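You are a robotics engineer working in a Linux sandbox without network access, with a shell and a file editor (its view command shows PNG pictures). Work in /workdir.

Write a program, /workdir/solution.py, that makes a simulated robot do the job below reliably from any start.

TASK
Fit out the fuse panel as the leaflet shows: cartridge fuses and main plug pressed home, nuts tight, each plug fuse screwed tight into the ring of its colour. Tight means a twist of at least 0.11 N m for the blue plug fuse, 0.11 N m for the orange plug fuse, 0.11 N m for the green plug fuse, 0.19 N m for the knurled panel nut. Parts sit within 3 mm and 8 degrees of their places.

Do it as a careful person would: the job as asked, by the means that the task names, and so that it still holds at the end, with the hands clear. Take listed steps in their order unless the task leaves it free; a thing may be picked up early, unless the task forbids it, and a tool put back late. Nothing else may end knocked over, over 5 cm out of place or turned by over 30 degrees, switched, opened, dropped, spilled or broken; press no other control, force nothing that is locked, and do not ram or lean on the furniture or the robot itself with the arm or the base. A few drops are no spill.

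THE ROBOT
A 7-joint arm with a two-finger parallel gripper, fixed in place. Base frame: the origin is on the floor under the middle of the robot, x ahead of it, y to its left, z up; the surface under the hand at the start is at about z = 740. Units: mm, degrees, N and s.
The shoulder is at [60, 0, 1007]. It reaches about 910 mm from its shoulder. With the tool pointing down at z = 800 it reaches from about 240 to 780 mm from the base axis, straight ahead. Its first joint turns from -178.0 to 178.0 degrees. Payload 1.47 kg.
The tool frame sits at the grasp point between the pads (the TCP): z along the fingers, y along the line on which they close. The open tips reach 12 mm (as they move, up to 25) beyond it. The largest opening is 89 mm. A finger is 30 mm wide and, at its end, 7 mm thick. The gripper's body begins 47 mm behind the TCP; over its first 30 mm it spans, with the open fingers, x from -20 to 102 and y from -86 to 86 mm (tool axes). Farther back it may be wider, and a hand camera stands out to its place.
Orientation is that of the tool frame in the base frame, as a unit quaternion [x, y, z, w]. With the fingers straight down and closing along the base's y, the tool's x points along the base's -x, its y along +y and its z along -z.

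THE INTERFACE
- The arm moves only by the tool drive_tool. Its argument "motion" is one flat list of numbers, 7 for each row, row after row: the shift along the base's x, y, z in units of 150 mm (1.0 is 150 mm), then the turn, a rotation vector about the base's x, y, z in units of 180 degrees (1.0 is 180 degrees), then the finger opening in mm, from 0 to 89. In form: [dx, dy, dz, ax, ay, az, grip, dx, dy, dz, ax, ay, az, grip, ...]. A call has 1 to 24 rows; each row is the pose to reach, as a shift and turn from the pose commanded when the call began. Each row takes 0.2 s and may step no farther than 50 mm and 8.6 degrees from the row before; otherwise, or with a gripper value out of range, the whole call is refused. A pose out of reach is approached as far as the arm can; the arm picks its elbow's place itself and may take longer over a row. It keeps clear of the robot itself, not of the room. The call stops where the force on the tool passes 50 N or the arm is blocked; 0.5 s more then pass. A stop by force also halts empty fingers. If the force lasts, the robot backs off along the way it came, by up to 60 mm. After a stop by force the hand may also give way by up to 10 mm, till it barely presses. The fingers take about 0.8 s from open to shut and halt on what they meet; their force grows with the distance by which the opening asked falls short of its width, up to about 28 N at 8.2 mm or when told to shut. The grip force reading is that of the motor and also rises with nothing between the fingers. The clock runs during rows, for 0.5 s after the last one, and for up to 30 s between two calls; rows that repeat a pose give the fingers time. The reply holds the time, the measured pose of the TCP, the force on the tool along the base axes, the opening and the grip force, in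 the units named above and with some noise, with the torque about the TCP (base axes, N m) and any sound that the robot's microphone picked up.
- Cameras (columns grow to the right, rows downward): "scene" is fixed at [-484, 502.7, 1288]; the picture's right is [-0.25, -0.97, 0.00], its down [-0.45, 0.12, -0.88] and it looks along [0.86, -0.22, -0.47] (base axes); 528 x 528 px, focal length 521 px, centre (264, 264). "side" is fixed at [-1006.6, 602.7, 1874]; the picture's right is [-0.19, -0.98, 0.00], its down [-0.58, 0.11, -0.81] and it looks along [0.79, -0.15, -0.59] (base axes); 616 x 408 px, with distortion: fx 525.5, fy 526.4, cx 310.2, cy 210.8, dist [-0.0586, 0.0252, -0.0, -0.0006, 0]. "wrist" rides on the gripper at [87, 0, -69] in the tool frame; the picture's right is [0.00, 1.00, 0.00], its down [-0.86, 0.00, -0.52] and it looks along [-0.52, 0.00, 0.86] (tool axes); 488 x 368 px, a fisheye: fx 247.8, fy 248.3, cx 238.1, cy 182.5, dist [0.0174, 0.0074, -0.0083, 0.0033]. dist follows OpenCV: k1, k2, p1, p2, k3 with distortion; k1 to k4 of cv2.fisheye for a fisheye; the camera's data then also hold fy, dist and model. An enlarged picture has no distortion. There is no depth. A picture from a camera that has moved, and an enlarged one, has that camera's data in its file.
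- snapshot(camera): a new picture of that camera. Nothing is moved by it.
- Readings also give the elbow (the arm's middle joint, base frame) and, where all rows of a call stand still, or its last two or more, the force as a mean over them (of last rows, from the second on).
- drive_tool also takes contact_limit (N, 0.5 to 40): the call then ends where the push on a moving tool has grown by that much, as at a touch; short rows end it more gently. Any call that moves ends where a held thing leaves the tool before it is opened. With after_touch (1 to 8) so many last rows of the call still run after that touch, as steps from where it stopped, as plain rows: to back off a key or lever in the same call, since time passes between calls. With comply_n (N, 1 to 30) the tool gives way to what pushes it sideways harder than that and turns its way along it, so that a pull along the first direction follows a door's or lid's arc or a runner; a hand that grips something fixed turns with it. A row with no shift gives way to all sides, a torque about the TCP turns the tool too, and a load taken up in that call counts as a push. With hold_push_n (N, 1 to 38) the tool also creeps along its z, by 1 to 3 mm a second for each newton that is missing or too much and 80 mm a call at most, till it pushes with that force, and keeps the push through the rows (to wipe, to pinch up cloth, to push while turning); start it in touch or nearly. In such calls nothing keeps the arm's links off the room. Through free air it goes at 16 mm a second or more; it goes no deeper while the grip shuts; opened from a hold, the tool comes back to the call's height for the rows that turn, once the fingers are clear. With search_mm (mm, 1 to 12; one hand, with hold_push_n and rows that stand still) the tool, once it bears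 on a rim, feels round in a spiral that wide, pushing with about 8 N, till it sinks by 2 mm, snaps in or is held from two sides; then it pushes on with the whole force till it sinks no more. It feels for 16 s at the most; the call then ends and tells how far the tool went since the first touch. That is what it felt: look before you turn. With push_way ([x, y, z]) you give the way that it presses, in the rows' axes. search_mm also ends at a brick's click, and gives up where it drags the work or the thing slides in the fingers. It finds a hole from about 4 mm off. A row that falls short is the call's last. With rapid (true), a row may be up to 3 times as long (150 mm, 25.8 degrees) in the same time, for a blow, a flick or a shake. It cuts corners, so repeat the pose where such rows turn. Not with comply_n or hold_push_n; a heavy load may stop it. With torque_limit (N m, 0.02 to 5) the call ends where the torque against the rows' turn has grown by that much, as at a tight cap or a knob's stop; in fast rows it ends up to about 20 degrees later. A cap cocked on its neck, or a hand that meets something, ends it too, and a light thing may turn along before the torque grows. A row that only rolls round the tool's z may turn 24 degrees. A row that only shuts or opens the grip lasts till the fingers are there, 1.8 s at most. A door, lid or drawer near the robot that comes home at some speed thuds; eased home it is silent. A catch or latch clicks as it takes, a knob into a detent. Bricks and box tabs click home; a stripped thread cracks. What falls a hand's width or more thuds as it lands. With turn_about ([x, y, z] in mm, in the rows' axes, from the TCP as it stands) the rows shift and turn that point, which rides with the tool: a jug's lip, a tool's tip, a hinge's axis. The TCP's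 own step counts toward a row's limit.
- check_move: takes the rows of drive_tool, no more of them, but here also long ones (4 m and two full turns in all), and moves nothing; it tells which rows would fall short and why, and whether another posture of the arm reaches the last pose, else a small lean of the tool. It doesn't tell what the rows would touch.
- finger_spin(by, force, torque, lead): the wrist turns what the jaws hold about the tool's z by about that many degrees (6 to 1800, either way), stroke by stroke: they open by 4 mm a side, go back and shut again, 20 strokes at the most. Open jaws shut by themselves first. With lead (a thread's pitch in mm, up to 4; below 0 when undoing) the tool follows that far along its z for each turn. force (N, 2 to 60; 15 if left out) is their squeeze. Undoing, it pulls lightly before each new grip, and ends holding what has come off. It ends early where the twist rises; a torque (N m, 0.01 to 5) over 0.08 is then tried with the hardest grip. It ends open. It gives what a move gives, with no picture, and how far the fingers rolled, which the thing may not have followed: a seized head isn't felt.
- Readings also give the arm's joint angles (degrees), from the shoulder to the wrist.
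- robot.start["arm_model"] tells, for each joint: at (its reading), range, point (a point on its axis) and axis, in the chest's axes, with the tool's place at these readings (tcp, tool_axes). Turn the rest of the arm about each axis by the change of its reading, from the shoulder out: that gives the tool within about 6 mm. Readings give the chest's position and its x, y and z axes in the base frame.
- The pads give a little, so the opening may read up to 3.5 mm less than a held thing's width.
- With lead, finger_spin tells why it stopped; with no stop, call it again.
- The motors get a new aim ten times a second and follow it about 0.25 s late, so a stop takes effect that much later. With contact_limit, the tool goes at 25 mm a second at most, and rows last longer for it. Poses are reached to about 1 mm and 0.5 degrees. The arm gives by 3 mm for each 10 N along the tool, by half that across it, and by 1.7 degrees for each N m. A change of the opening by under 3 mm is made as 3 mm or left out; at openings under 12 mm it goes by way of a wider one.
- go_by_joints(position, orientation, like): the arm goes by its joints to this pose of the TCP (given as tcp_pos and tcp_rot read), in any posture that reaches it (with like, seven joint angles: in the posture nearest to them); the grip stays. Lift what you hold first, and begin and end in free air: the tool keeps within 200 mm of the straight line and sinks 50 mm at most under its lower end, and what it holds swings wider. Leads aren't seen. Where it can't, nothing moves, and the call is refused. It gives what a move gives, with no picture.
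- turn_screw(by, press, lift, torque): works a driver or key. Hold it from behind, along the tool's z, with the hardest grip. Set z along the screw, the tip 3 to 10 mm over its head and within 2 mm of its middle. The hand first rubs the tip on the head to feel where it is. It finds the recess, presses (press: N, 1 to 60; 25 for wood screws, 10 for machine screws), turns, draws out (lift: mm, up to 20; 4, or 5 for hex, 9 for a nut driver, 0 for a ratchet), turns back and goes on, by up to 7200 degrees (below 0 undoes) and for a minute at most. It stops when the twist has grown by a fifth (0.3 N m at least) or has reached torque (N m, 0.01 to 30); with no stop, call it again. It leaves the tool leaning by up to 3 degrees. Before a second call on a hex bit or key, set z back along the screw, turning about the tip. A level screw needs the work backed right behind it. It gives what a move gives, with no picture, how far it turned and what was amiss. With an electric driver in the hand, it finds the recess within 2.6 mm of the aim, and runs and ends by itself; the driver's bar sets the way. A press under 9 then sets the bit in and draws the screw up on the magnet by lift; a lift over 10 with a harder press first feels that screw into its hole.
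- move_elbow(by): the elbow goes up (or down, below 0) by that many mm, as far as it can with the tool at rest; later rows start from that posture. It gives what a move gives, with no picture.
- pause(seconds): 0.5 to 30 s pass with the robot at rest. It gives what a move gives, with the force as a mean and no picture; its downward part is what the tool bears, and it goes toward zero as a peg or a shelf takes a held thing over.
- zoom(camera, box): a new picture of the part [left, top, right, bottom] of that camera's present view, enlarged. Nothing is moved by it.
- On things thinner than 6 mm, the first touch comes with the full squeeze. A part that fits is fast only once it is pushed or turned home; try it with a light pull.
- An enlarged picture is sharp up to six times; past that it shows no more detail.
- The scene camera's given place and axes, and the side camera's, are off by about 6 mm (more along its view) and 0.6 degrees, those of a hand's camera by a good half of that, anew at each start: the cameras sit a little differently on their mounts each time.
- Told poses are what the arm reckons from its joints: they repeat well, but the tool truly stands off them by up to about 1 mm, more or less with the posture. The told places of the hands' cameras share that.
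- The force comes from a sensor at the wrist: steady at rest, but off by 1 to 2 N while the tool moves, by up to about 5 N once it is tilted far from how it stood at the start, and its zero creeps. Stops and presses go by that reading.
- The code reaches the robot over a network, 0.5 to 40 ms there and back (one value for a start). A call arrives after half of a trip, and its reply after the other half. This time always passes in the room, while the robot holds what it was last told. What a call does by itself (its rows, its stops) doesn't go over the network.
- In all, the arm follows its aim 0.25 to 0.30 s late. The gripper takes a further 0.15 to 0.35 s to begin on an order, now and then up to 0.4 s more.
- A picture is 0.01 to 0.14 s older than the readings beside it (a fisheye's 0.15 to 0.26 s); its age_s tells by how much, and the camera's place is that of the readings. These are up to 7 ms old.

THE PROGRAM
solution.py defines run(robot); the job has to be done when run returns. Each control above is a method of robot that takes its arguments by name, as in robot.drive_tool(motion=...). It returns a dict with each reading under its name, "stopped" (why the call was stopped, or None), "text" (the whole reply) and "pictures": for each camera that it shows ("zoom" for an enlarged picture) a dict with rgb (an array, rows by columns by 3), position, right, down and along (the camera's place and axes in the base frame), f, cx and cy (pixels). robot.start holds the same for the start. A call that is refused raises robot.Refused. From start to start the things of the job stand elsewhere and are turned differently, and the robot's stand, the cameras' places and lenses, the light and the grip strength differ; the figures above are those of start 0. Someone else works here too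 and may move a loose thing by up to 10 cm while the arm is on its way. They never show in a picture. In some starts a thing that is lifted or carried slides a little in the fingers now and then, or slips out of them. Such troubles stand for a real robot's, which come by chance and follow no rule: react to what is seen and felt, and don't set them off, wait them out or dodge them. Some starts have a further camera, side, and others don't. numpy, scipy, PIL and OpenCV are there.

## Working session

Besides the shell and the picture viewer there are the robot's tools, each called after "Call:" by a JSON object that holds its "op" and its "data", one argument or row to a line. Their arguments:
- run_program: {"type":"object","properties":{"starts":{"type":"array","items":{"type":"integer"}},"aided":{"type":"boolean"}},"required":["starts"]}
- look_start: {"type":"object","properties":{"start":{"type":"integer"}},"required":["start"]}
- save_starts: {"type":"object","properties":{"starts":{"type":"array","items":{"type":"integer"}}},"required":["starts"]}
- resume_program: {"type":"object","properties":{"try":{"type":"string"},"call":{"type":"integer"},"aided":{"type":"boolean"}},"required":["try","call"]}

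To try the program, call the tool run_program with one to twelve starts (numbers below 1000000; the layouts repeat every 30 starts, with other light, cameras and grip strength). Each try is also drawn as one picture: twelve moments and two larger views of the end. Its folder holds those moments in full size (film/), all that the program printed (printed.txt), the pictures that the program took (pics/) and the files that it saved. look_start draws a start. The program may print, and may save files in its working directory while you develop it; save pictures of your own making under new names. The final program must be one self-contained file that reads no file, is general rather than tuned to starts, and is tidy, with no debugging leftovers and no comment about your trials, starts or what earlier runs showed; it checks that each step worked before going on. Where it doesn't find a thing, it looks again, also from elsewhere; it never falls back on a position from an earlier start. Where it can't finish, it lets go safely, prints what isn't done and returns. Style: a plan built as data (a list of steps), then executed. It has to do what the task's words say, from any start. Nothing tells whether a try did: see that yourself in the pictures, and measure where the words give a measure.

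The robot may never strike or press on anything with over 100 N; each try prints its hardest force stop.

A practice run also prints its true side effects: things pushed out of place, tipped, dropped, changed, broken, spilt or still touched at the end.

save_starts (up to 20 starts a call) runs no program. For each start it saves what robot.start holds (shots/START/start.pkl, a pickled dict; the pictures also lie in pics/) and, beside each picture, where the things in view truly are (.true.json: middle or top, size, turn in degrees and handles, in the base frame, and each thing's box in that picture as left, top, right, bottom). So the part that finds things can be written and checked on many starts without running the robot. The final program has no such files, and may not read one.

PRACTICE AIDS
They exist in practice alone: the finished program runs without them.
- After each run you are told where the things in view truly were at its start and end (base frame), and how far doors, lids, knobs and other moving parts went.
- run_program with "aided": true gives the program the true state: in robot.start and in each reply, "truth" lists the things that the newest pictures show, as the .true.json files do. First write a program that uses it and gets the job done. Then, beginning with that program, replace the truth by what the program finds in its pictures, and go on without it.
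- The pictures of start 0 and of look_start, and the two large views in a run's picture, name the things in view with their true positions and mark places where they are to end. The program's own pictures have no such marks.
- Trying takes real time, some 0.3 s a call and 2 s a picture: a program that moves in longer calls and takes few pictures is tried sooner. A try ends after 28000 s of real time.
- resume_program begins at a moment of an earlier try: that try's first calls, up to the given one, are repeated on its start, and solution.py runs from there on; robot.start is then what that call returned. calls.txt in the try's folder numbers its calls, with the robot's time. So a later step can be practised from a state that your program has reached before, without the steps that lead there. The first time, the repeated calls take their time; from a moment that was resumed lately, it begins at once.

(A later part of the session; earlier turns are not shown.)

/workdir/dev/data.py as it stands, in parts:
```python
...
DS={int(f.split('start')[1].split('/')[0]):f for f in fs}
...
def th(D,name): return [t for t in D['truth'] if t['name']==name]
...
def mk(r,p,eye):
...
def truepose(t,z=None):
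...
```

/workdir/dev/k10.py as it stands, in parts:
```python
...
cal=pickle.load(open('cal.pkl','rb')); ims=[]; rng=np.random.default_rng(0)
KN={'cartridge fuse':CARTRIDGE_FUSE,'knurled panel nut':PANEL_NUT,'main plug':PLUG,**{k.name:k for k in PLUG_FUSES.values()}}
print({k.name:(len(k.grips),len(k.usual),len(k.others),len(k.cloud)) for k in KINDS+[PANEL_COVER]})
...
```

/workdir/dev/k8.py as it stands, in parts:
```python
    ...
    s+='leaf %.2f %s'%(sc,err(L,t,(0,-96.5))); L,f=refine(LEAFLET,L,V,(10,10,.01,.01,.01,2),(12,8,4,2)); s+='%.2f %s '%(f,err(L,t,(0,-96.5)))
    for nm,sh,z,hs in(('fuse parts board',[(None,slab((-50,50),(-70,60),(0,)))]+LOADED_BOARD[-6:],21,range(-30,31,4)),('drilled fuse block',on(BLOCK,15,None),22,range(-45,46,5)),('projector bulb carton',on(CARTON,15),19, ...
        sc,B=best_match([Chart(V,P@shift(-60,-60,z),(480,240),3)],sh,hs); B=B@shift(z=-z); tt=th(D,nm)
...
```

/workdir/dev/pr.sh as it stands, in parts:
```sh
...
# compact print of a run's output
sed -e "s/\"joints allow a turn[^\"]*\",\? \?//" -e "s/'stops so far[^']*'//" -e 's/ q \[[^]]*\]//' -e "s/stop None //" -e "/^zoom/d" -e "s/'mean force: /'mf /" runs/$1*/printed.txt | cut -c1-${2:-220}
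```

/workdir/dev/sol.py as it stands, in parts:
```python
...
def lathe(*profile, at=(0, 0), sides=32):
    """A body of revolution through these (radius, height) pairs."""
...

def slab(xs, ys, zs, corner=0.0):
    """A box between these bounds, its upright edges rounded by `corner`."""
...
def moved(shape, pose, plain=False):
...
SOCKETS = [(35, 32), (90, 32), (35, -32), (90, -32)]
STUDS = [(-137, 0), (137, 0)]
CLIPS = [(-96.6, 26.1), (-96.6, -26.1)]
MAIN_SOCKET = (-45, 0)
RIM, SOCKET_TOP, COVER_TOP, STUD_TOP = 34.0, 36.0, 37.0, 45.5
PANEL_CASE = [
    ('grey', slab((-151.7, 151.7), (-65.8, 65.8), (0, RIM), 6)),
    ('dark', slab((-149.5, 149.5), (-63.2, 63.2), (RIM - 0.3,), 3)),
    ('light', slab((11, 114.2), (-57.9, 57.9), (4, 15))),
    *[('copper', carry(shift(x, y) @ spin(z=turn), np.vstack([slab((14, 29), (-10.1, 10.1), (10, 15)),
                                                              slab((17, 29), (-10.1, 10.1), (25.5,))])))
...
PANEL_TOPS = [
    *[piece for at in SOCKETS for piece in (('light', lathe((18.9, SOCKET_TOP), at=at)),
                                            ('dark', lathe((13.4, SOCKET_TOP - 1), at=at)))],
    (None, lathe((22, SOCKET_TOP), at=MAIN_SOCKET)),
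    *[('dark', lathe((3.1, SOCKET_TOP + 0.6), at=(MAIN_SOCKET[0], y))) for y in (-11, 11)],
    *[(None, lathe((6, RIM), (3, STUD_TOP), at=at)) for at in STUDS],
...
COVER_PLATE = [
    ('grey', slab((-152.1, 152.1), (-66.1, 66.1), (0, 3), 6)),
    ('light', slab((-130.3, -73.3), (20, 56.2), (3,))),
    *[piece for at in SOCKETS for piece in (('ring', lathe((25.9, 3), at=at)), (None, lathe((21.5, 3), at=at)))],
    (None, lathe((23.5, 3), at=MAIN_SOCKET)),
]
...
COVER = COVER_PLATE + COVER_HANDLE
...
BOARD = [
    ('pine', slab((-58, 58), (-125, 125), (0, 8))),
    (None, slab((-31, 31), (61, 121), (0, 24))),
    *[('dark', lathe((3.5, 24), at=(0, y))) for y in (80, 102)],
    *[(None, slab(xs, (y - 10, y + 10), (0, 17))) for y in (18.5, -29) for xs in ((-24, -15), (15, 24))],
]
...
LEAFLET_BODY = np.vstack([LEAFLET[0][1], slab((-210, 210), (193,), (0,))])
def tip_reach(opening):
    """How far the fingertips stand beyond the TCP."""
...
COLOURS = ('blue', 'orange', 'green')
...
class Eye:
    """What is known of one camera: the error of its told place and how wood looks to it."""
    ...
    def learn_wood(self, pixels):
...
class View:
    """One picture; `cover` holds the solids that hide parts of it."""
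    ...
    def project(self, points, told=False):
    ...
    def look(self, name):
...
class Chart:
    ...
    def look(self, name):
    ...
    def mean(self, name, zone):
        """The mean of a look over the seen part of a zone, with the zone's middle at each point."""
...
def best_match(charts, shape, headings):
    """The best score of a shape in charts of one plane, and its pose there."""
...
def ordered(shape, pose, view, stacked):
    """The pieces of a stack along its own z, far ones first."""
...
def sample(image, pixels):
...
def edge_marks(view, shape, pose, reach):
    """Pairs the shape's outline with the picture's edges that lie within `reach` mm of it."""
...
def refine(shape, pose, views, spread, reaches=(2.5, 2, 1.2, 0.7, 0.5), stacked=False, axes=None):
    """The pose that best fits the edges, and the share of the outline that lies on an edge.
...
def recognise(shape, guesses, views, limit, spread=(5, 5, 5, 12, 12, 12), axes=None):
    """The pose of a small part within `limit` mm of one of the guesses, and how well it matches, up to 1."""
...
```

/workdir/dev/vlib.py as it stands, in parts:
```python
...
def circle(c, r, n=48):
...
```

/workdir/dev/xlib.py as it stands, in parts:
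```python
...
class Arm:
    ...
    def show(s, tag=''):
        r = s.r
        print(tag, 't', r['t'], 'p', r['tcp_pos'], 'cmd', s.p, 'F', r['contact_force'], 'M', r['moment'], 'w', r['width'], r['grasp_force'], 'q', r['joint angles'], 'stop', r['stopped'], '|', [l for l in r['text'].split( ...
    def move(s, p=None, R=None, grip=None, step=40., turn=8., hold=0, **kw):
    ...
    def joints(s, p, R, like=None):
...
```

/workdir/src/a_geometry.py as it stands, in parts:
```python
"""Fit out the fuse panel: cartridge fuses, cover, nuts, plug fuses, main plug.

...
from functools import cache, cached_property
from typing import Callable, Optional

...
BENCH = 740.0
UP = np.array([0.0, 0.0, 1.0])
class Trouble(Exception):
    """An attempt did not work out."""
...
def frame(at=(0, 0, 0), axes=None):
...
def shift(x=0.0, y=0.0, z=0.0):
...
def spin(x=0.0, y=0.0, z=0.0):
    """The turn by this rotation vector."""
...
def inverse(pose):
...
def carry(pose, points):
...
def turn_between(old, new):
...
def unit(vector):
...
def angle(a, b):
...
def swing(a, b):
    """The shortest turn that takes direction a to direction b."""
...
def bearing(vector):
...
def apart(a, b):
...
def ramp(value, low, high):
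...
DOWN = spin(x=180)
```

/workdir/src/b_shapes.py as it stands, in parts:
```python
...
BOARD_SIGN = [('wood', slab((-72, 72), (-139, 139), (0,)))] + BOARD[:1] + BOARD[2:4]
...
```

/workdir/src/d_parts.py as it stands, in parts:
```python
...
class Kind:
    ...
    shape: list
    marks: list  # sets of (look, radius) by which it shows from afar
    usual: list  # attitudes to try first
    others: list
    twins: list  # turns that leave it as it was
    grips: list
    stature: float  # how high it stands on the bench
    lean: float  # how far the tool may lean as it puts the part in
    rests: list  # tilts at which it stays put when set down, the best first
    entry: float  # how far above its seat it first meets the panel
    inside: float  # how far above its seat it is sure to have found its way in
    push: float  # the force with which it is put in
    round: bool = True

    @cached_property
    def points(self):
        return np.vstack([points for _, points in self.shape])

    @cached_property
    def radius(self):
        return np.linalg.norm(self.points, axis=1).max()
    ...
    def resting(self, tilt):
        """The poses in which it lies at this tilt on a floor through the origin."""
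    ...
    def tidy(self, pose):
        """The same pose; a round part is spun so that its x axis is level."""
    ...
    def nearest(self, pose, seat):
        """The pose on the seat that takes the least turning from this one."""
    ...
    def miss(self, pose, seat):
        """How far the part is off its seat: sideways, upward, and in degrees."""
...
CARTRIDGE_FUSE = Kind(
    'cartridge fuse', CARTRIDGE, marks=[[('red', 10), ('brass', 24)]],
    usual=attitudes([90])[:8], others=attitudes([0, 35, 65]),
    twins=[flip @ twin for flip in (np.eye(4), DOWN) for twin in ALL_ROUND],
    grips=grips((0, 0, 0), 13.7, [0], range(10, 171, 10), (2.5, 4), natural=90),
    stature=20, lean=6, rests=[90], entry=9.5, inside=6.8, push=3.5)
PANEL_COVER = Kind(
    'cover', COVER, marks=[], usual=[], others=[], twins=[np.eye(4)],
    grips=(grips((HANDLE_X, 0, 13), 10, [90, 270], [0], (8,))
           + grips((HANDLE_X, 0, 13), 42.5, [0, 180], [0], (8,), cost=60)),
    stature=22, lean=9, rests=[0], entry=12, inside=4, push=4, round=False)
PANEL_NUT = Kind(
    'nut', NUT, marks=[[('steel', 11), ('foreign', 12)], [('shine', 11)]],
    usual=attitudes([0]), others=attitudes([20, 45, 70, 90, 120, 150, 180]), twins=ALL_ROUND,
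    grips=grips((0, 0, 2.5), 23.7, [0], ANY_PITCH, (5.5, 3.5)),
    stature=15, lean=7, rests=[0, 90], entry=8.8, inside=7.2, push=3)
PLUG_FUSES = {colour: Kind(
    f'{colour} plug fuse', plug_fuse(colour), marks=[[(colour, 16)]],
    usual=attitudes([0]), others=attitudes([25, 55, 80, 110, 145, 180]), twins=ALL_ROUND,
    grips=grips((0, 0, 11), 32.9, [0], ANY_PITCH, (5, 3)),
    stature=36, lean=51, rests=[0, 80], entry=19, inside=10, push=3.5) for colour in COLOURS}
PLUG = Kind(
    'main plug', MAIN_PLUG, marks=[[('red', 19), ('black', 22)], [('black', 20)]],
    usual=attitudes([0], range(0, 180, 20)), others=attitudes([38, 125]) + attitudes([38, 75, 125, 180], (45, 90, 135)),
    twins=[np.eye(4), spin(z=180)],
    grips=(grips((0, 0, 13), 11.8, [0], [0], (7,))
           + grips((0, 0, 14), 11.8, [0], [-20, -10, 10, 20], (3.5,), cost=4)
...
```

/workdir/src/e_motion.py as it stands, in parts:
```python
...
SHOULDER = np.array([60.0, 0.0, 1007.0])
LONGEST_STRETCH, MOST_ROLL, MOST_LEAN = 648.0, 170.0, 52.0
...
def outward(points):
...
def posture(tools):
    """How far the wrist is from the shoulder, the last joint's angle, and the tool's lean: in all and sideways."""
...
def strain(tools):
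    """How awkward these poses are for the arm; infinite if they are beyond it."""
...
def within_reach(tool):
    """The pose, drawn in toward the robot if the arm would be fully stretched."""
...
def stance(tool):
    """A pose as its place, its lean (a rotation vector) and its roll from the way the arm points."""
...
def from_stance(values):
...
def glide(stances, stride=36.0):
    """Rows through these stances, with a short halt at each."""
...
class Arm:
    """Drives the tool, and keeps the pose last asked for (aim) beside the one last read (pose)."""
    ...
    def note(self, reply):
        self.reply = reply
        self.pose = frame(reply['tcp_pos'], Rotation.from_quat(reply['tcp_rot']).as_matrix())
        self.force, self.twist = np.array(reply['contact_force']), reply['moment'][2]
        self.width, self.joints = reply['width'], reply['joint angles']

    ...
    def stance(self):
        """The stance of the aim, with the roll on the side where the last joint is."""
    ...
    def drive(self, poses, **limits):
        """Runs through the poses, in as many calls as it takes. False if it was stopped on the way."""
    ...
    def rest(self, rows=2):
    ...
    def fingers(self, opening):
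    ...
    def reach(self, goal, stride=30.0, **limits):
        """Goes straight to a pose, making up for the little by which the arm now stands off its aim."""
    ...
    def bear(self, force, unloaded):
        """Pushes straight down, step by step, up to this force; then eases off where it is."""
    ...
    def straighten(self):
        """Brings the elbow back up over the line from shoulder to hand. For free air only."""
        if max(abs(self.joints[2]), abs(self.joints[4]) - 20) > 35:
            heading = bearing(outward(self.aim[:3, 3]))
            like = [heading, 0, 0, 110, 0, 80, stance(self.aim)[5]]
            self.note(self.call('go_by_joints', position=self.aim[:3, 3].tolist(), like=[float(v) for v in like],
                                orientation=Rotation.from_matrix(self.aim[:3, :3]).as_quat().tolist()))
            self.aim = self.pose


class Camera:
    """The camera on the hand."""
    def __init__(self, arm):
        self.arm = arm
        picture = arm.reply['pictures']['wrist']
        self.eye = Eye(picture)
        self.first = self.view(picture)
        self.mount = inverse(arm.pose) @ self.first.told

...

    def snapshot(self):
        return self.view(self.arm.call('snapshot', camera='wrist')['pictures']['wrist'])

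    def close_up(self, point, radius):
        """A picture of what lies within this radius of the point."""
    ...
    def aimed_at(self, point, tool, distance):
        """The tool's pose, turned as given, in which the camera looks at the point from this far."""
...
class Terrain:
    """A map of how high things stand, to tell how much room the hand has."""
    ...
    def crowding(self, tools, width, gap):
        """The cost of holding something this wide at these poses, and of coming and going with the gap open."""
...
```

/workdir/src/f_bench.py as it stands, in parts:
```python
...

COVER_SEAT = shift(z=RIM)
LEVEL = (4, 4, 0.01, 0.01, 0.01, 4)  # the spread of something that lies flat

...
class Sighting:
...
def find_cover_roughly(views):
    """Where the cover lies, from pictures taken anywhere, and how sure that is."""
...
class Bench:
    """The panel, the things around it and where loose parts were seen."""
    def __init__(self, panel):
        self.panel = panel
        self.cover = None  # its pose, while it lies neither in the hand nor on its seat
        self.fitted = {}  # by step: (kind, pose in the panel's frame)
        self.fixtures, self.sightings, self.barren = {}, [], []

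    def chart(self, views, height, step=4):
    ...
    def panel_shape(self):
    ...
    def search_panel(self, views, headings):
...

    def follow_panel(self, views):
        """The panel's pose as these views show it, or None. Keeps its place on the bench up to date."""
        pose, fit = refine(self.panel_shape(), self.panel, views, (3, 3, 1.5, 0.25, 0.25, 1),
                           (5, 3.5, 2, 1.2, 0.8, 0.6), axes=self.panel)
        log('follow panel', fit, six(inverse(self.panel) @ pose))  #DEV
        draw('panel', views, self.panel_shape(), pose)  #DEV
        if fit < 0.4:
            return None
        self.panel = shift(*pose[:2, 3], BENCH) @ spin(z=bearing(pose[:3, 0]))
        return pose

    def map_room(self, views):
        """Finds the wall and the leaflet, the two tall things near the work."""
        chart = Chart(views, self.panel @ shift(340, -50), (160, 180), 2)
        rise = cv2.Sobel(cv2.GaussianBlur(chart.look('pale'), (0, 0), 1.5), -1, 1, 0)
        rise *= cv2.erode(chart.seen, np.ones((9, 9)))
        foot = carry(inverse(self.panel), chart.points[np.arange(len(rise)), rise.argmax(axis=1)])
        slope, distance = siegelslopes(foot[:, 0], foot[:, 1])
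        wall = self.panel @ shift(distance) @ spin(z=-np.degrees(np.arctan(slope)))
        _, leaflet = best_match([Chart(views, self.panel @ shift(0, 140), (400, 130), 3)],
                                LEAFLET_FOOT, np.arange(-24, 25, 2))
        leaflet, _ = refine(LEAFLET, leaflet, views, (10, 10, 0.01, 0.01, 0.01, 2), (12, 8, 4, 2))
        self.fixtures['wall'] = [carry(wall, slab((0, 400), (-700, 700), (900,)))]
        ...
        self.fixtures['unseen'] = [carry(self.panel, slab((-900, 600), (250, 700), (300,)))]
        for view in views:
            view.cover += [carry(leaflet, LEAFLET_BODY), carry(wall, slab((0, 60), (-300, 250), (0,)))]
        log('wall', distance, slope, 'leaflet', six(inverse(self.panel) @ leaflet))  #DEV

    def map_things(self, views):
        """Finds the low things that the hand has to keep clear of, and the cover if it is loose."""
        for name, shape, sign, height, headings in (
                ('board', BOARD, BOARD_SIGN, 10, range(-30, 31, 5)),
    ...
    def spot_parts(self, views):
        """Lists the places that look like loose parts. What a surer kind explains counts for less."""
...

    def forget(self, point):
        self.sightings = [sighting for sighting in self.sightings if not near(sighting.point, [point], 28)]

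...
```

```bash
cd /workdir; cat > src/g_handling.py <<'E'


# ---------------------------------------------------------------- finding, taking and carrying parts

@dataclass(eq=False)
class Load:
    """What the hand carries, and its pose in the tool's frame."""
    kind: Kind
    held: np.ndarray
    width: float
    origin: np.ndarray


def measure(kind, shape, guesses, views, limit, spread=(5, 5, 5, 12, 12, 12), axes=None):
    """A part's pose near one of the guesses, and how sure it is."""
    if kind is PANEL_COVER:
        pose, quality = refine(shape, guesses[0], views, spread, (limit * 0.6, 6, 4, 2, 1.2, 0.8, 0.6), axes=axes)
    else:
        pose, quality = recognise(shape, guesses, views, limit, spread, axes)
    draw(kind.name, views, shape, pose, kind is not PANEL_COVER)  #DEV
    return pose, quality


def rate(tools, widths, gap, terrain, cost):
    """Adds, to the cost of each tool pose (a row for each width), that of the crowding there."""
    cost = cost.copy()
    for width in set(widths):
        chosen = np.isfinite(cost) & (np.array(widths) == width)[:, None]
        cost[chosen] += terrain.crowding(tools[chosen], width, gap)
    return cost


def cheapest(cost):
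    return np.unravel_index(np.argmin(cost), cost.shape)


class Handler:
    """Looks over the bench, and takes, carries and sets down its parts."""

    RELEASE = 7.0  # by how much the fingers open to let go
    STANDOFF = 55.0

    def __init__(self, robot):
        self.arm = Arm(robot)
        self.camera = Camera(self.arm)
        self.bench = self.load = None
        self.surveys = 0

    # ---- getting about

    def hub(self):
        return carry(self.bench.panel, (-40, -170, 230))

    def room(self, terrain, tools):
        if not self.load:
            return terrain.room(tools, max(self.arm.opening, self.arm.width))
        return np.minimum(terrain.room(tools, self.load.width),
                          terrain.above(terrain.easy, tools @ self.load.held, self.load.kind.cloud))

    def raised(self, values, level, inward):
        """The stance with the hand and its load at least this high, and moved toward the hub."""
        tool = from_stance(values)
        points = carry(self.load.held, self.load.kind.points) if self.load else np.array([[0, 0, 25]])
        lift = max(0, BENCH + level - carry(tool, points)[:, 2].min())
        way = (self.hub() - values[:3]) * (1, 1, 0)
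        tool = shift(*UP * lift + unit(way) * min(inward, np.linalg.norm(way))) @ tool
        return np.r_[within_reach(from_stance(np.r_[tool[:3, 3], values[3:]]))[:3, 3], values[3:]]

    def route(self, goal):
        """The shortest of a few ways to the goal that keeps clear of everything."""
        terrain = self.bench.terrain()
        start, end = self.arm.stance, stance(goal)
        wanted = min(14, self.room(terrain, np.array([self.arm.aim, goal])).min()) - 1.5
        routes = []
        for level, inward in itertools.product((0, 55, 80, 130, 190), (0, 70, 160, 600)):
            routes.append([start, self.raised(start, level, 0), self.raised(start, level, inward),
                           self.raised(end, level, inward), self.raised(end, level, 0), end])
        for stops in sorted(routes, key=lambda stops: len(glide(stops))):
            rows = np.array(glide(stops, 12))
            if self.room(terrain, rows).min() >= wanted and posture(rows)[0].max() < LONGEST_STRETCH:
                return glide(stops)
        raise Trouble('there is no clear way')

    def travel(self, goal, rest=1):
        if not self.arm.drive(self.route(goal) + [goal] * rest):
            raise Trouble(f'the arm did not get there ({self.arm.reply["stopped"] or "out of reach"})')

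    def withdraw(self):
        """Backs the hand away along its fingers, and lifts it."""
        goal = within_reach(shift(z=12) @ self.arm.pose @ shift(z=-32))
        if not self.arm.reach(goal, contact_limit=12):
            raise Trouble('the hand is caught')

    # ---- looking

    def begin(self):
        """Finds the work, takes the hand to a safe place over it and learns how its camera sits."""
        arm, camera = self.arm, self.camera
        fixed = [View(picture, Eye(picture)) for name, picture in arm.reply['pictures'].items() if name != 'wrist']
        views = [camera.first] + fixed
        score, cover = find_cover_roughly(views)
        for turn in (70, 70, 70):
            log('cover roughly', score, cover[:3, 3], bearing(cover[:3, 0]))  #DEV
            if score > 0.15:
                break
            here = arm.stance
            drawn_in = np.r_[here[:3] - 0.15 * (here[:3] - SHOULDER) * (1, 1, 0), here[3:]]
            arm.drive(glide([here, drawn_in, drawn_in - np.sign(here[5]) * turn * np.eye(6)[5]]))
            score, cover = find_cover_roughly([camera.snapshot()] + fixed)
        if cover[:3, 1] @ outward(cover[:3, 3]) < 0:
            cover = cover @ spin(z=180)
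        self.bench = bench = Bench(cover @ shift(0, 175, -3))
        here, end = arm.stance, stance(self.overhead(-40, -110))
        aside = np.r_[here[:3] + np.clip((end[:3] - here[:3]) * (1, 1, 0), -70, 70), here[3:]]
        over = np.r_[end[:2], max(here[2], end[2]), 0, 0, end[5]]
        arm.fingers(50)
        if not arm.drive(glide([here, aside, over])):
            raise Trouble('the arm could not leave its start')
        arm.straighten()
        arm.fingers(89)
        arm.drive(glide([arm.stance, end]) + [from_stance(end)] * 2)
        view = camera.snapshot()
        camera.eye.learn_wood(view.picture['rgb'].reshape(-1, 3))
        bench.search_panel([view], range(0, 360, 6))

    def overhead(self, x, y):
        """The pose in which the camera looks straight down on this place of the panel's frame."""
        tool = self.bench.panel @ spin(z=90) @ DOWN @ spin(y=31)
        return within_reach(self.camera.aimed_at(carry(self.bench.panel, (x, y, 0)), tool, 380))

    def sweep(self):
        """Pictures of the whole work place from above, taken from other spots each time."""
        aside, back = ((0, -80), (-45, -40), (25, -125))[self.surveys % 3]
        self.surveys += 1
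        stations = [self.overhead(x + aside, back) for x in (-340, -200, -60, 80, 220)]
        if apart(self.arm.aim, stations[-1]) < apart(self.arm.aim, stations[0]):
            stations.reverse()
        self.arm.fingers(89)
        views = []
        for station in stations:
            self.travel(station)
            views.append(self.camera.snapshot())
        return views

    def calibrate(self, views):
        bench, camera = self.bench, self.camera
        middle = carry(bench.panel, (-10, 0, 30))
        for turn, lean in ((0, 0), (90, 0), (90, 31), (180, 0)):
            tool = bench.panel @ spin(z=turn) @ DOWN @ spin(y=lean)
            self.travel(within_reach(camera.aimed_at(middle, tool, 240 + lean)), rest=2)
            views = views + [camera.close_up(middle, 130)]
        for _ in range(2):
            bench.panel, fit = calibrate(camera.eye, bench.panel_shape(), bench.panel, views)
        log('calibrated', fit, six(camera.eye.fix), bench.panel[:3, 3], bearing(bench.panel[:3, 0]))  #DEV
        if fit < 0.45:
            raise Trouble('the panel is not seen clearly')
        camera.calibrated = True

    def survey(self):
        """Learns anew where everything is."""
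        bench = self.bench
        views = self.sweep()
        if not self.camera.calibrated:
            self.camera.eye.learn_wood(np.vstack([view.picture['rgb'].reshape(-1, 3) for view in views]))
            bench.search_panel(views, range(-9, 10, 3))
            bench.map_room(views)
            self.calibrate(views)
            bench.map_room(views)
        else:
            for view in views:
                view.cover += bench.screens
            if bench.follow_panel(views) is None:
                bench.search_panel(views, range(-30, 31, 4))
                bench.follow_panel(views)
        bench.map_things(views)
        bench.spot_parts(views)
        keep('survey', views, bench)  #DEV

    def look_at(self, point, radius, unlike=None):
        """A close picture of the point, from another side than the view `unlike`."""
        arm, terrain = self.arm, self.bench.terrain()
        across = np.cross(outward(point), UP)
        tools = np.array([
            self.camera.aimed_at(point, spin(*across * lean) @ spin(z=yaw) @ DOWN, distance + 0.5 * radius)
            for lean in (0, 15, 30, 42) for yaw in range(0, 360, 20) for distance in (170, 235)])
        eyes = (tools @ self.camera.mount)[:, :3, 3]
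        moves = np.array([stance(tool) for tool in tools]) - arm.stance
        cost = (strain(tools) + np.linalg.norm(moves * (0.05, 0.05, 0.05, 0.2, 0.2, 0.2), axis=1)
                + 60 * ramp(angle(eyes - point, UP), 38, 65) + 0.05 * np.linalg.norm(eyes - point, axis=1))
        if unlike is not None:
            cost += 100 * ramp(angle(eyes - point, unlike.pose[:3, 3] - point), 36, 10)
        for index, eye in enumerate(eyes):
            sight = point + np.outer(range(20, 160, 6), unit(eye - point))
            cost[index] += 60 * (terrain.above(self.bench.terrain_without(point), np.eye(4), sight)[0] < 4)
        cost[terrain.room(tools, 70) < 15] = np.inf
        if not np.isfinite(cost.min()):
            raise Trouble('there is no place to look from')
        arm.fingers(70)
        self.travel(tools[np.argmin(cost)], rest=2)
        return self.camera.close_up(point, radius)

    def examine(self, kind, point):
        """The pose of a part of this kind near the point, from two pictures; None if there is none."""
        views, pose = [], None
        for limit, enough in ((24, 0.3), (10, 0.5)):
            views.append(self.look_at(point, kind.radius + limit + 8, *views))
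            known = [] if pose is None else [pose]
            for tried in (kind.usual, kind.usual + kind.others):
                pose, quality = measure(kind, kind.shape, known + [shift(*point) @ turn for turn in tried], views, limit)
                if quality > 0.75:
                    break
            log('examine', kind.name, quality, report(self, kind, pose))  #DEV
            if quality < enough:
                return None
            point = pose[:3, 3]
        return kind.tidy(pose)

    def examine_cover(self, pose):
        first = self.look_at(pose[:3, 3], 150)
        views = [first, self.look_at(pose[:3, 3], 150, first)]
        pose, fit = measure(PANEL_COVER, COVER, [pose], views, 15, (5, 5, 4, 2, 2, 3))
        log('examine cover', fit, report(self, PANEL_COVER, pose))  #DEV
        return (pose if fit > 0.45 else None), views

    def locate(self, kind):
        """The pose of a loose part of this kind."""
        bench = self.bench
        if kind is PANEL_COVER and bench.cover is not None:
            bench.cover, _ = self.examine_cover(bench.cover)
            if bench.cover is not None:
                return bench.cover
        for sighting in sorted((s for s in bench.sightings if s.kind is kind), key=lambda s: -s.contrast)[:3]:
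            floor = min(bench.terrain(loose=False).height(sighting.point), BENCH + COVER_TOP)
            point = np.r_[sighting.point[:2], floor + kind.stature / 2]
            try:
                pose = self.examine(kind, point)
            except Trouble:
                if self.arm.reply['stopped']:
                    raise
                pose = None
            if pose is not None and not bench.is_fitted(pose[:3, 3]):
                sighting.point = pose[:3, 3]
                return pose
            bench.sightings.remove(sighting)
            bench.barren.append(point)
            if sighting.contrast > 0.5:
                break
        raise Trouble(f'the {kind.name} is not where it was seen')

    # ---- taking hold

    def seat_costs(self, kind, holds, widths, seat):
        """For each way of holding (the tool in the part's frame) and each twin: the tool at the seat, and its cost."""
        tools = seat @ np.array(kind.twins)[None] @ np.array(holds)[:, None]
        _, roll, lean, _ = posture(tools)
        cost = strain(shift(z=kind.entry + 3) @ tools) + (0.1 * roll if len(kind.twins) > 2 else 0)
        cost[lean > kind.lean] = np.inf
        terrain = self.bench.terrain(but=seat[:3, 3])
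        return tools, rate(shift(z=kind.inside - 1) @ tools, widths, self.RELEASE, terrain, cost)

    def choose_grip(self, kind, pose, seat):
        """The best grip on a part: one that takes it to its seat, or else to a better way of lying."""
        holds, widths = np.array([grip.tool for grip in kind.grips]), [grip.width for grip in kind.grips]
        onward = self.seat_costs(kind, holds, widths, seat)[1].min(axis=1)
        bare = Terrain(np.eye(4), [])
        for rank, tilt in enumerate(kind.rests):
            tools = kind.resting(tilt)[None] @ holds[:, None]
            lean = angle(tools[..., :3, 2], -UP)
            cost = rate(tools, widths, self.RELEASE, bare, np.where(lean < MOST_LEAN - 1, 0.5 * lean, np.inf))
            onward = np.minimum(onward, 150 + 80 * rank + cost.min(axis=1))
        tools = pose @ np.array(kind.twins)[None] @ holds[:, None]
        cost = ((onward + [grip.cost for grip in kind.grips])[:, None] + 90 * np.abs(tools[..., 2, 1])
                + (strain(tools) + strain(tools @ shift(z=-self.STANDOFF))) / 2
                + 0.03 * np.abs(posture(tools)[1] - self.arm.stance[5]))
        terrain = self.bench.terrain(but=pose[:3, 3])
        gaps = (16, 8)
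        cost = np.array([rate(tools, widths, gap, terrain, cost + 32 - 2 * gap) for gap in gaps])
        if not np.isfinite(cost.min()):
            raise Trouble(f'the {kind.name} cannot be gripped where it lies')
        gap, grip, twin = cheapest(cost)
        log('grip', 'cost', cost.min(), 'onward', onward[grip], 'width', widths[grip], 'gap', gaps[gap], 'pitch', angle(holds[grip][:3, 2], -UP), 'posture', np.array(posture(tools[grip, twin])))  #DEV
        return tools[grip, twin], widths[grip], gaps[gap]

    def close_on(self, tool, width):
        """Moves the open fingers in to this pose, feeling for anything in the way, and shuts them."""
        arm = self.arm
        if arm.reach(tool @ shift(z=-22), 12, contact_limit=5) and arm.reach(tool @ shift(z=-7), 3, contact_limit=4):
            arm.reach(tool, 1.5, contact_limit=4)
        if apart(arm.pose, tool) > 2.5:
            raise Trouble('the fingers met something')
        arm.fingers(0)
        if not -3.5 < arm.width - width < 2.5:
            raise Trouble('the fingers did not close on the part')

    def pick(self, kind, pose, seat):
        arm = self.arm
        tool, width, gap = self.choose_grip(kind, pose, seat)
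        arm.fingers(width + gap)
        self.travel(tool @ shift(z=-self.STANDOFF), rest=2)
        view = self.camera.close_up(pose[:3, 3], kind.radius + 14)
        again, quality = measure(kind, kind.shape, [pose], [view], 10, (3, 3, 0.25, 1, 1, 3))
        log('hover', quality, again[:3, 3] - pose[:3, 3])  #DEV
        if quality < 0.45 or apart(again, pose) > 5:
            raise Trouble(f'the {kind.name} has moved')
        again = frame(again[:3, 3], pose[:3, :3]) if kind.round else again
        self.close_on(again @ inverse(pose) @ tool, width)
        held = inverse(arm.pose) @ again
        anchor = carry(inverse(tool) @ pose, (0, 0, 0))
        self.load = Load(kind, shift(y=anchor[1] - held[1, 3]) @ held, width, again)
        self.bench.forget(pose[:3, 3])
        if kind is PANEL_COVER:
            self.bench.cover = None
        if not arm.reach(within_reach(shift(z=36) @ arm.pose), 12, contact_limit=9) or not arm.holding:
            raise Trouble(f'the {kind.name} did not come up')

    def check_load(self):
        """Sees how the load sits in the fingers."""
        arm, load = self.arm, self.load
        if not arm.holding:
            raise Trouble(f'the {load.kind.name} has slipped out')
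        kind, expected = load.kind, arm.pose @ load.held
        view = self.camera.close_up(expected[:3, 3], kind.radius + 12)
        pivot = arm.pose @ shift(z=18)
        for pitches, spread in (([0], (2, 0.7, 1, 1.5, 4, 2)), (range(-40, 41, 10), (5, 1, 5, 3, 15, 4))):
            guesses = [pivot @ spin(y=pitch) @ inverse(pivot) @ expected for pitch in sorted(pitches, key=abs)]
            pose, quality = measure(kind, kind.shape, guesses, [view], 12, spread, arm.pose)
            log('in hand', kind.name, quality, six(inverse(pivot) @ (kind.nearest(expected, pose)) @ inverse(expected) @ pivot), 'held', (inverse(arm.pose) @ pose)[:3, 3], report(self, kind, pose))  #DEV
            if quality > 0.6 and apart(pose, expected) < 2:
                break
        if quality < 0.35:
            raise Trouble(f'the {kind.name} is not seen in the hand')
        load.held = inverse(arm.pose) @ kind.nearest(expected, pose)
        return view

    # ---- letting go

    def let_go(self):
        self.load = None
        if self.arm.opening == 0:
            self.arm.fingers(self.arm.width + self.RELEASE)
        self.withdraw()

    def resting_place(self):
        """The tool's pose that sets the load down on a bare stretch of the bench, well within reach."""
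        load, panel, terrain = self.load, self.bench.panel, self.bench.terrain()
        here = (self.arm.pose @ load.held)[:3, 3]
        spots = [shift(*carry(panel, (x, y, 0))) for x in range(-400, 341, 20) for y in range(-190, 91, 20)]
        around = lathe((0, 0), (15, 0), (28, 0), (42, 0), sides=12)
        spots = [spot for spot, free in zip(spots, terrain.above(terrain.wide, np.array(spots), around)) if free > -1]
        spots.sort(key=lambda spot: np.linalg.norm(spot[:3, 3] - here) + 5 * max(0, apart(spot, shift(*SHOULDER)) - 660))
        for tilt in load.kind.rests:
            places = [spot @ spin(z=heading) for spot in spots[:8] for heading in range(0, 360, 30 if tilt else 360)]
            poses = (np.array(places)[:, None] @ load.kind.resting(tilt)[None]).reshape(1, -1, 4, 4)
            if load.kind is PANEL_COVER:
                level = shift(*load.origin[:2, 3], BENCH) @ spin(z=bearing(load.origin[:3, 0]))
                poses = np.array([[level if load.origin[2, 3] < BENCH + 10 else panel @ shift(y=-175)]])
            tools = poses @ inverse(load.held)
            cost = (strain(shift(z=25) @ tools) + 0.05 * np.linalg.norm(poses[..., :3, 3] - here, axis=-1)
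                    + 0.05 * np.abs(posture(tools)[1] - self.arm.stance[5]))
            cost = rate(shift(z=1) @ tools, [load.width], self.RELEASE, terrain, cost)
            if np.isfinite(cost.min()):
                return tools[cheapest(cost)]
        raise Trouble(f'there is no place to set the {load.kind.name} down')

    def set_down(self):
        arm, load = self.arm, self.load
        self.travel(shift(z=28) @ self.resting_place(), rest=2)
        self.check_load()
        tool = self.resting_place()
        self.travel(shift(z=22) @ tool, rest=0)
        arm.reach(shift(z=5) @ tool, 6, contact_limit=4)
        arm.reach(shift(z=-4) @ tool, 1.3, contact_limit=3)
        pose = arm.pose @ load.held
        log('set down', report(self, load.kind, pose))  #DEV
        self.let_go()
        if load.kind is PANEL_COVER:
            self.bench.cover = pose
        else:
            self.bench.sightings.append(Sighting(load.kind, pose[:3, 3], 2.0))

    def free_hand(self):
        """Ends with an empty hand, clear of the work, whatever it was doing."""
        arm = self.arm
        arm.rest()
        if self.load and arm.holding:
            try:
                arm.reach(within_reach(shift(z=25) @ arm.pose), 10, contact_limit=9)
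                self.set_down()
                return
            except Trouble as trouble:
                print(f'  while setting it down: {trouble}')
                if arm.holding:
                    arm.reach(shift(z=-150) @ arm.pose, 3, contact_limit=3)
        self.let_go()
E
cat > src/h_fitting.py <<'E'


# ---------------------------------------------------------------- fitting parts to the panel

@dataclass(frozen=True)
class Press:
    force: float


@dataclass(frozen=True)
class Screw:
    pitch: float
    torque: float


@dataclass(frozen=True, eq=False)
class Step:
    title: str
    kind: Optional[Kind]  # None for the plug fuse of the ring's colour
    seat: np.ndarray  # the part's final pose in the panel's frame
    fasten: Union[Press, Screw, None] = None


SEARCH = [(0, 0), (1, 0), (-1, 0), (0, 1), (0, -1), (2, 0), (-2, 0), (1, 1), (-1, -1), (1, -1), (-1, 1)]


class Fitter(Handler):
    """Carries out the steps of a plan."""

    ATTEMPTS = 7
    STROKE_END = 168.0

    def insert(self, step):
        """Puts the load into its seat and returns its pose there, or None if this grip will not do."""
        arm, bench, kind, load = self.arm, self.bench, step.kind, self.load
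        for _ in range(3):
            tools, cost = self.seat_costs(kind, [inverse(load.held)], [load.width], bench.panel @ step.seat)
            if not np.isfinite(cost.min()):
                return None
            self.travel(within_reach(shift(z=kind.entry + 24) @ tools[cheapest(cost)]), rest=2)
            view = self.check_load()
            pose, panel = arm.pose @ load.held, bench.panel
            if kind is not PANEL_COVER:
                view = self.camera.snapshot()
                view.cover.append(carry(pose, kind.points))
                panel = bench.follow_panel([view])
                if panel is None:
                    raise Trouble('the panel has moved')
            goal = kind.nearest(pose, panel @ step.seat) @ inverse(load.held)
            keep('insert', [view], bench, step.title, pose, arm.pose)  #DEV
            if np.linalg.norm(turn_between(tools[cheapest(cost)], goal)) < 5 and self.feel_in(kind, goal):
                return arm.pose @ load.held
        raise Trouble(f'the {kind.name} did not go in')

    def feel_in(self, kind, goal):
        """Lowers the load at the goal, and a little beside it if it lands on the rim."""
        arm = self.arm
        ahead = unit(goal[:3, 0] * (1, 1, 0))
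        for along, across in SEARCH:
            trial = shift(*0.9 * (along * ahead + across * np.cross(UP, ahead))) @ goal
            for gap in (9, 5.5, 2.5):
                if not arm.reach(within_reach(shift(z=kind.entry + gap) @ trial) if gap > 6 else shift(z=kind.entry + gap) @ trial, 8):
                    raise Trouble(f'the {kind.name} did not get over its seat')
            unloaded, start = arm.force, arm.pose
            arm.reach(shift(z=-4) @ trial, 1.3, contact_limit=3.5)
            if not arm.holding:
                raise Trouble(f'the {kind.name} has slipped out')
            log('  felt', (along, across), 'height', arm.pose[2, 3] - goal[2, 3], 'side', (start[:3, 3] - trial[:3, 3])[:2], (arm.pose[:3, 3] - goal[:3, 3])[:2], arm.force)  #DEV
            reached = arm.bear(kind.push, unloaded) if kind.push else arm.pose
            if reached[2, 3] - goal[2, 3] < kind.inside:
                return True
            arm.reach(shift(z=4) @ arm.pose, 4)
        arm.reach(shift(z=14) @ arm.pose, 7)
        return False

    def bring(self, step, pose=None):
        """Fetches a part, takes a better hold of it if need be, and puts it into its seat."""
        for _ in range(4):
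            pose = self.locate(step.kind) if pose is None else pose
            self.pick(step.kind, pose, self.bench.panel @ step.seat)
            pose = self.insert(step)
            if pose is not None:
                return pose
            self.set_down()
        raise Trouble(f'no grip takes the {step.kind.name} to its seat')

    def upright_tool(self, step, roll):
        """The plain grip, from straight above, on a seated part: the one nearest to this roll."""
        grip = min(step.kind.grips, key=lambda grip: grip.cost)
        tools = self.bench.panel @ step.seat @ np.array(step.kind.twins) @ grip.tool
        _, rolls, lean, _ = posture(tools)
        return tools[np.argmin(np.abs(rolls - roll) + 1000 * ((lean > 3) | (np.abs(rolls) > self.STROKE_END)))], grip.width

    def press(self, step):
        """Presses a part home with the shut fingertips, which also tell how deep it sits."""
        arm = self.arm
        tool, _ = self.upright_tool(step, arm.stance[5])
        crown = carry(self.bench.panel @ step.seat, step.kind.points)[:, 2].max()
        tool[2, 3] = crown + tip_reach(0)
        self.travel(within_reach(shift(z=26) @ tool), rest=0)
        arm.fingers(0)
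        arm.reach(shift(z=14) @ tool, 6, contact_limit=4)
        unloaded = arm.force
        arm.reach(shift(z=-4) @ tool, 1.5, contact_limit=4)
        for force in (step.fasten.force, step.fasten.force + 10):
            height = arm.bear(force, unloaded)[2, 3] - tool[2, 3]
            log('  pressed', force, 'height', height)  #DEV
            if height < 1.5:
                break
        self.withdraw()
        if abs(height) > 1.5 + 1.5 * (height < 0):
            raise Trouble(f'the {step.kind.name} is not pressed home')

    def turn(self, held, degrees, stride, pitch=0.0, **limits):
        """Turns the gripped part clockwise about its own axis; returns how far it went."""
        arm, before = self.arm, self.arm.joints[6]
        count = max(1, int(np.ceil(abs(degrees) / stride)))
        arm.drive([arm.aim @ held @ shift(z=-pitch * turn / 360) @ spin(z=-turn) @ inverse(held)
                   for turn in np.arange(1, count + 1) * degrees / count], **limits)
        return arm.joints[6] - before

    def tighten(self, held, torque, slack):
        """Turns on in small steps while the part resists. True once it bears the torque."""
        arm = self.arm
        for count in range(25):
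            twist = arm.twist - slack
            log('    twist', twist, arm.joints[6], arm.force, arm.pose[2, 3])  #DEV
            if twist > torque:
                arm.rest(1)
                if arm.twist - slack > torque - 0.03:
                    return True
            elif arm.joints[6] > self.STROKE_END + 3 or (count >= 3 and twist < 0.06):
                break
            self.turn(held, 3, 1.5)
        return False

    def screw(self, step, pose):
        """Turns a part down its thread, stroke by stroke, until it is tight."""
        arm, kind, thread = self.arm, step.kind, step.fasten
        seat = self.bench.panel @ step.seat
        tool, width = self.upright_tool(step, -self.STROKE_END)
        centred = shift(z=(inverse(tool) @ seat)[2, 3]) @ DOWN
        left = pose[2, 3] - seat[2, 3]
        if self.load and posture(arm.pose)[2] < 7 and apart(self.load.held, centred) < 3:
            held, self.load, stride = self.load.held, None, 8
        else:
            if self.load:
                self.let_go()
            tool = shift(z=left) @ tool
            arm.fingers(width + self.RELEASE)
            self.travel(within_reach(shift(z=35) @ tool), rest=0)
            self.close_on(tool, width)
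            held, stride = centred, 18
        slack = []
        while left > -3:
            room = self.STROKE_END - arm.joints[6]
            if room < 6:
                arm.fingers(width + self.RELEASE)
                slack.append(arm.twist)
                if held is not centred:
                    part = arm.pose @ held
                    held, stride = centred, 18
                    arm.reach(frame(part[:3, 3], (swing(part[:3, 2], UP) @ arm.pose @ DOWN)[:3, :3]) @ inverse(centred), 2)
                self.turn(centred, -30 * ((arm.joints[6] + self.STROKE_END + 2) // 30), 24)
                slack.append(arm.twist)
                arm.fingers(0)
                if not -3.5 < arm.width - width < 2.5:
                    raise Trouble(f'the {kind.name} is no longer between the fingers')
                continue
            free = (left - 1.2) / thread.pitch * 360
            degrees, pace = (min(room, free), stride) if free > 20 else (room, 7)
            went = self.turn(held, degrees, pace, thread.pitch, torque_limit=0.1)
            left -= went * thread.pitch / 360
            log('  stroke', went, 'left', left, 'z', arm.pose[2, 3], arm.force, 'twist', arm.twist, arm.width, arm.reply['stopped'])  #DEV
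            if arm.reply['stopped'] or arm.twist > 0.1:
                if self.tighten(held, thread.torque, np.mean(slack + [0])):
                    self.let_go()
                    return
            elif went < degrees - 15:
                raise Trouble('the wrist does not turn')
        raise Trouble(f'the {kind.name} turns without getting tight')

    def inspect(self, step):
        """The pose of the part on or near the step's seat, or None; the panel is seen along with it."""
        bench, kind = self.bench, step.kind
        seat = bench.panel @ step.seat
        if kind is PANEL_COVER:
            pose, views = self.examine_cover(seat)
            if pose is not None:
                bench.follow_panel(views, PANEL_CASE[:1] + moved(COVER_PLATE[:1], step.seat, True) + PANEL_TOPS)
            return pose
        shown = [(look, points) for look, points in kind.shape
                 if seat[2, 3] < BENCH + RIM or carry(seat, points)[:, 2].max() > BENCH + COVER_TOP + 3]
        first = self.look_at(seat[:3, 3] + 8 * UP, kind.radius + 18)
        views = [first, self.look_at(seat[:3, 3] + 8 * UP, kind.radius + 18, first)]
        wide = self.camera.snapshot()
        wide.cover.append(carry(shift(z=3) @ seat, kind.points))
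        bench.follow_panel([wide])
        pose, quality = measure(kind, shown, [bench.panel @ step.seat], views, 9, (3, 3, 4, 6, 6, 6))
        log('inspect', quality, np.array(kind.miss(pose, bench.panel @ step.seat)), (inverse(bench.panel) @ pose)[:3, 3] - step.seat[:3, 3], report(self, kind, pose))  #DEV
        return kind.tidy(pose) if quality > 0.4 else None

    def sits(self, step, pose, highest):
        if pose is None:
            return False
        aside, above, askew = step.kind.miss(pose, self.bench.panel @ step.seat)
        return aside < 2.5 and -3 < above < highest and askew < (2 if step.kind is PANEL_COVER else 7)

    def ring_colour(self, step):
        """The colour of the ring round a socket."""
        middle = self.bench.panel @ shift(*step.seat[:2, 3], COVER_TOP)
        ring = carry(middle, lathe((23.7, 0)))
        views = []
        for _ in range(2):
            views.append(self.look_at(middle[:3, 3], 45, *views))
            shares = {colour: sample(views[-1].look(colour), views[-1].project(ring)).mean() for colour in COLOURS}
            second, best = sorted(shares, key=shares.get)[-2:]
            log('ring', shares)  #DEV
            if shares[best] > shares[second] + 0.25:
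                return best
        raise Trouble('the colour of the ring is not clear')

    def attempt(self, step, again):
        bench, kind = self.bench, step.kind
        pose = self.inspect(step) if again else None
        if not self.sits(step, pose, kind.inside if step.fasten else 2):
            pose = self.bring(step, pose)
        if isinstance(step.fasten, Screw):
            self.screw(step, pose)
        elif self.load:
            self.let_go()
        if isinstance(step.fasten, Press):
            self.press(step)
        bench.fitted[step.title] = (kind, step.seat)
        try:
            pose = self.inspect(step)
        finally:
            del bench.fitted[step.title]
        if not self.sits(step, pose, 2):
            raise Trouble(f'the {kind.name} does not sit right')
        bench.forget(pose[:3, 3])
        bench.fitted[step.title] = (kind, inverse(bench.panel) @ pose)
        if kind is PANEL_COVER:
            bench.cover = None

    def carry_out(self, step):
        """Does one step; after a mishap it frees the hand, looks round again and tries anew."""
        for number in range(self.ATTEMPTS):
            try:
                log('=====', step.title, number)  #DEV
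                if number:
                    self.free_hand()
                if self.bench is None:
                    self.begin()
                if number or not self.surveys:
                    self.survey()
                if step.kind is None:
                    step = replace(step, kind=PLUG_FUSES[self.ring_colour(step)])
                self.attempt(step, number > 0)
                return True
            except Trouble as trouble:
                print(f'{step.title}: {trouble}')
        return False

    def finish(self):
        """Lets go of anything held and takes the hand well clear of the work."""
        try:
            self.free_hand()
            if self.bench is not None:
                self.travel(from_stance(np.r_[self.hub(), 0, 0, np.clip(self.arm.stance[5], -90, 90)]))
        except Trouble as trouble:
            print(f'while clearing the hand: {trouble}')


# ---------------------------------------------------------------- the job

PLAN = [
    *[Step(f'cartridge fuse {number}', CARTRIDGE_FUSE, shift(*at, 23) @ spin(y=90), Press(force=15))
      for number, at in enumerate(CLIPS, 1)],
    Step('cover', PANEL_COVER, shift(z=RIM)),
    *[Step(f'nut {number}', PANEL_NUT, shift(*at, 44.3), Screw(pitch=1.0, torque=0.28))
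      for number, at in enumerate(STUDS, 1)],
    *[Step(f'plug fuse {number}', None, shift(*at, 35), Screw(pitch=3.6, torque=0.19))
      for number, at in enumerate(SOCKETS, 1)],
    Step('main plug', PLUG, shift(*MAIN_SOCKET, 45) @ spin(z=90), Press(force=22)),
]


def run(robot):
    fitter = Fitter(robot)
    remaining = list(PLAN)
    remaining = prepare(fitter, remaining)  #DEV
    while remaining and fitter.carry_out(remaining[0]):
        print(f'done: {remaining.pop(0).title}')
    fitter.finish()
    if remaining:
        print('not done: ' + ', '.join(step.title for step in remaining))
E
cat > src/z_dev.py <<'E'


# ---------------------------------------------------------------- development only
import builtins, pickle, time, os
np.set_printoptions(precision=2, suppress=True, linewidth=200)
_dev = dict(log=None, trace=None, arm=None, n=0, t0=time.time(), truth={}, on=False)


def log(*a):
    s = ' '.join(f'{v:.2f}' if isinstance(v, (float, np.floating)) else str(v) for v in a)
    if not _dev['on']:
        if _dev.get('say'): builtins.print(s)
        return
    t = _dev['arm'].reply['t']
    for f in (_dev['log'], _dev['trace']): builtins.print(f'{t:.0f}/{time.time() - _dev["t0"]:.0f}', s, file=f, flush=True)


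def print(*a):
    builtins.print(*a)
    if _dev['on']: log('>>', *a)


def six(pose):
    return np.r_[pose[:3, 3], turn_between(np.eye(4), pose)]


def trace(arm, rows, last, limits):
    if not _dev['on']: return
    r = arm.reply; known = ('t', 'tcp_pos', 'tcp_rot', 'contact_force', 'moment', 'width', 'grasp_force', 'joint angles', 'elbow', 'chest position', 'chest axes', "joints allow a turn about the tool's z of")
    extra = [l for l in r['text'].split('\n') if l.split(':')[0] not in known and not l.startswith('truth')]
    builtins.print('   ', r['t'], len(rows), limits or '', 'p', arm.pose[:3, 3], 'lag', last[:3, 3] - arm.pose[:3, 3], 'F', r['contact_force'], 'Mz', r['moment'][2], 'w', r['width'], 'q', np.round(r['joint angles']).astype(int), extra, file=_dev['trace'], flush=True)
    odd = [l for l in extra if not l.startswith(('mean force', 'stops so far')) and 'grew by' not in l]
    if odd: log('      !', odd)


def draw(tag, views, shape, pose, stacked=False):
    if not _dev['on']: return
    ims = []
    for view in views[:5]:
        z = 2 if view.fisheye else 1
        im = np.ascontiguousarray(cv2.resize(view.picture['rgb'][:, :, ::-1], None, fx=z, fy=z, interpolation=cv2.INTER_CUBIC))
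        m = edge_marks(view, ordered(shape, pose, view, stacked), pose, 0.7)
        for u, w in zip((view.project(carry(pose, m[:, :3])) + .5) * z - .5, m[:, 7]): cv2.circle(im, (int(u[0] * 16), int(u[1] * 16)), 14, (0, 255, 0) if w > .2 else (255, 0, 255), -1, cv2.LINE_AA, 4)
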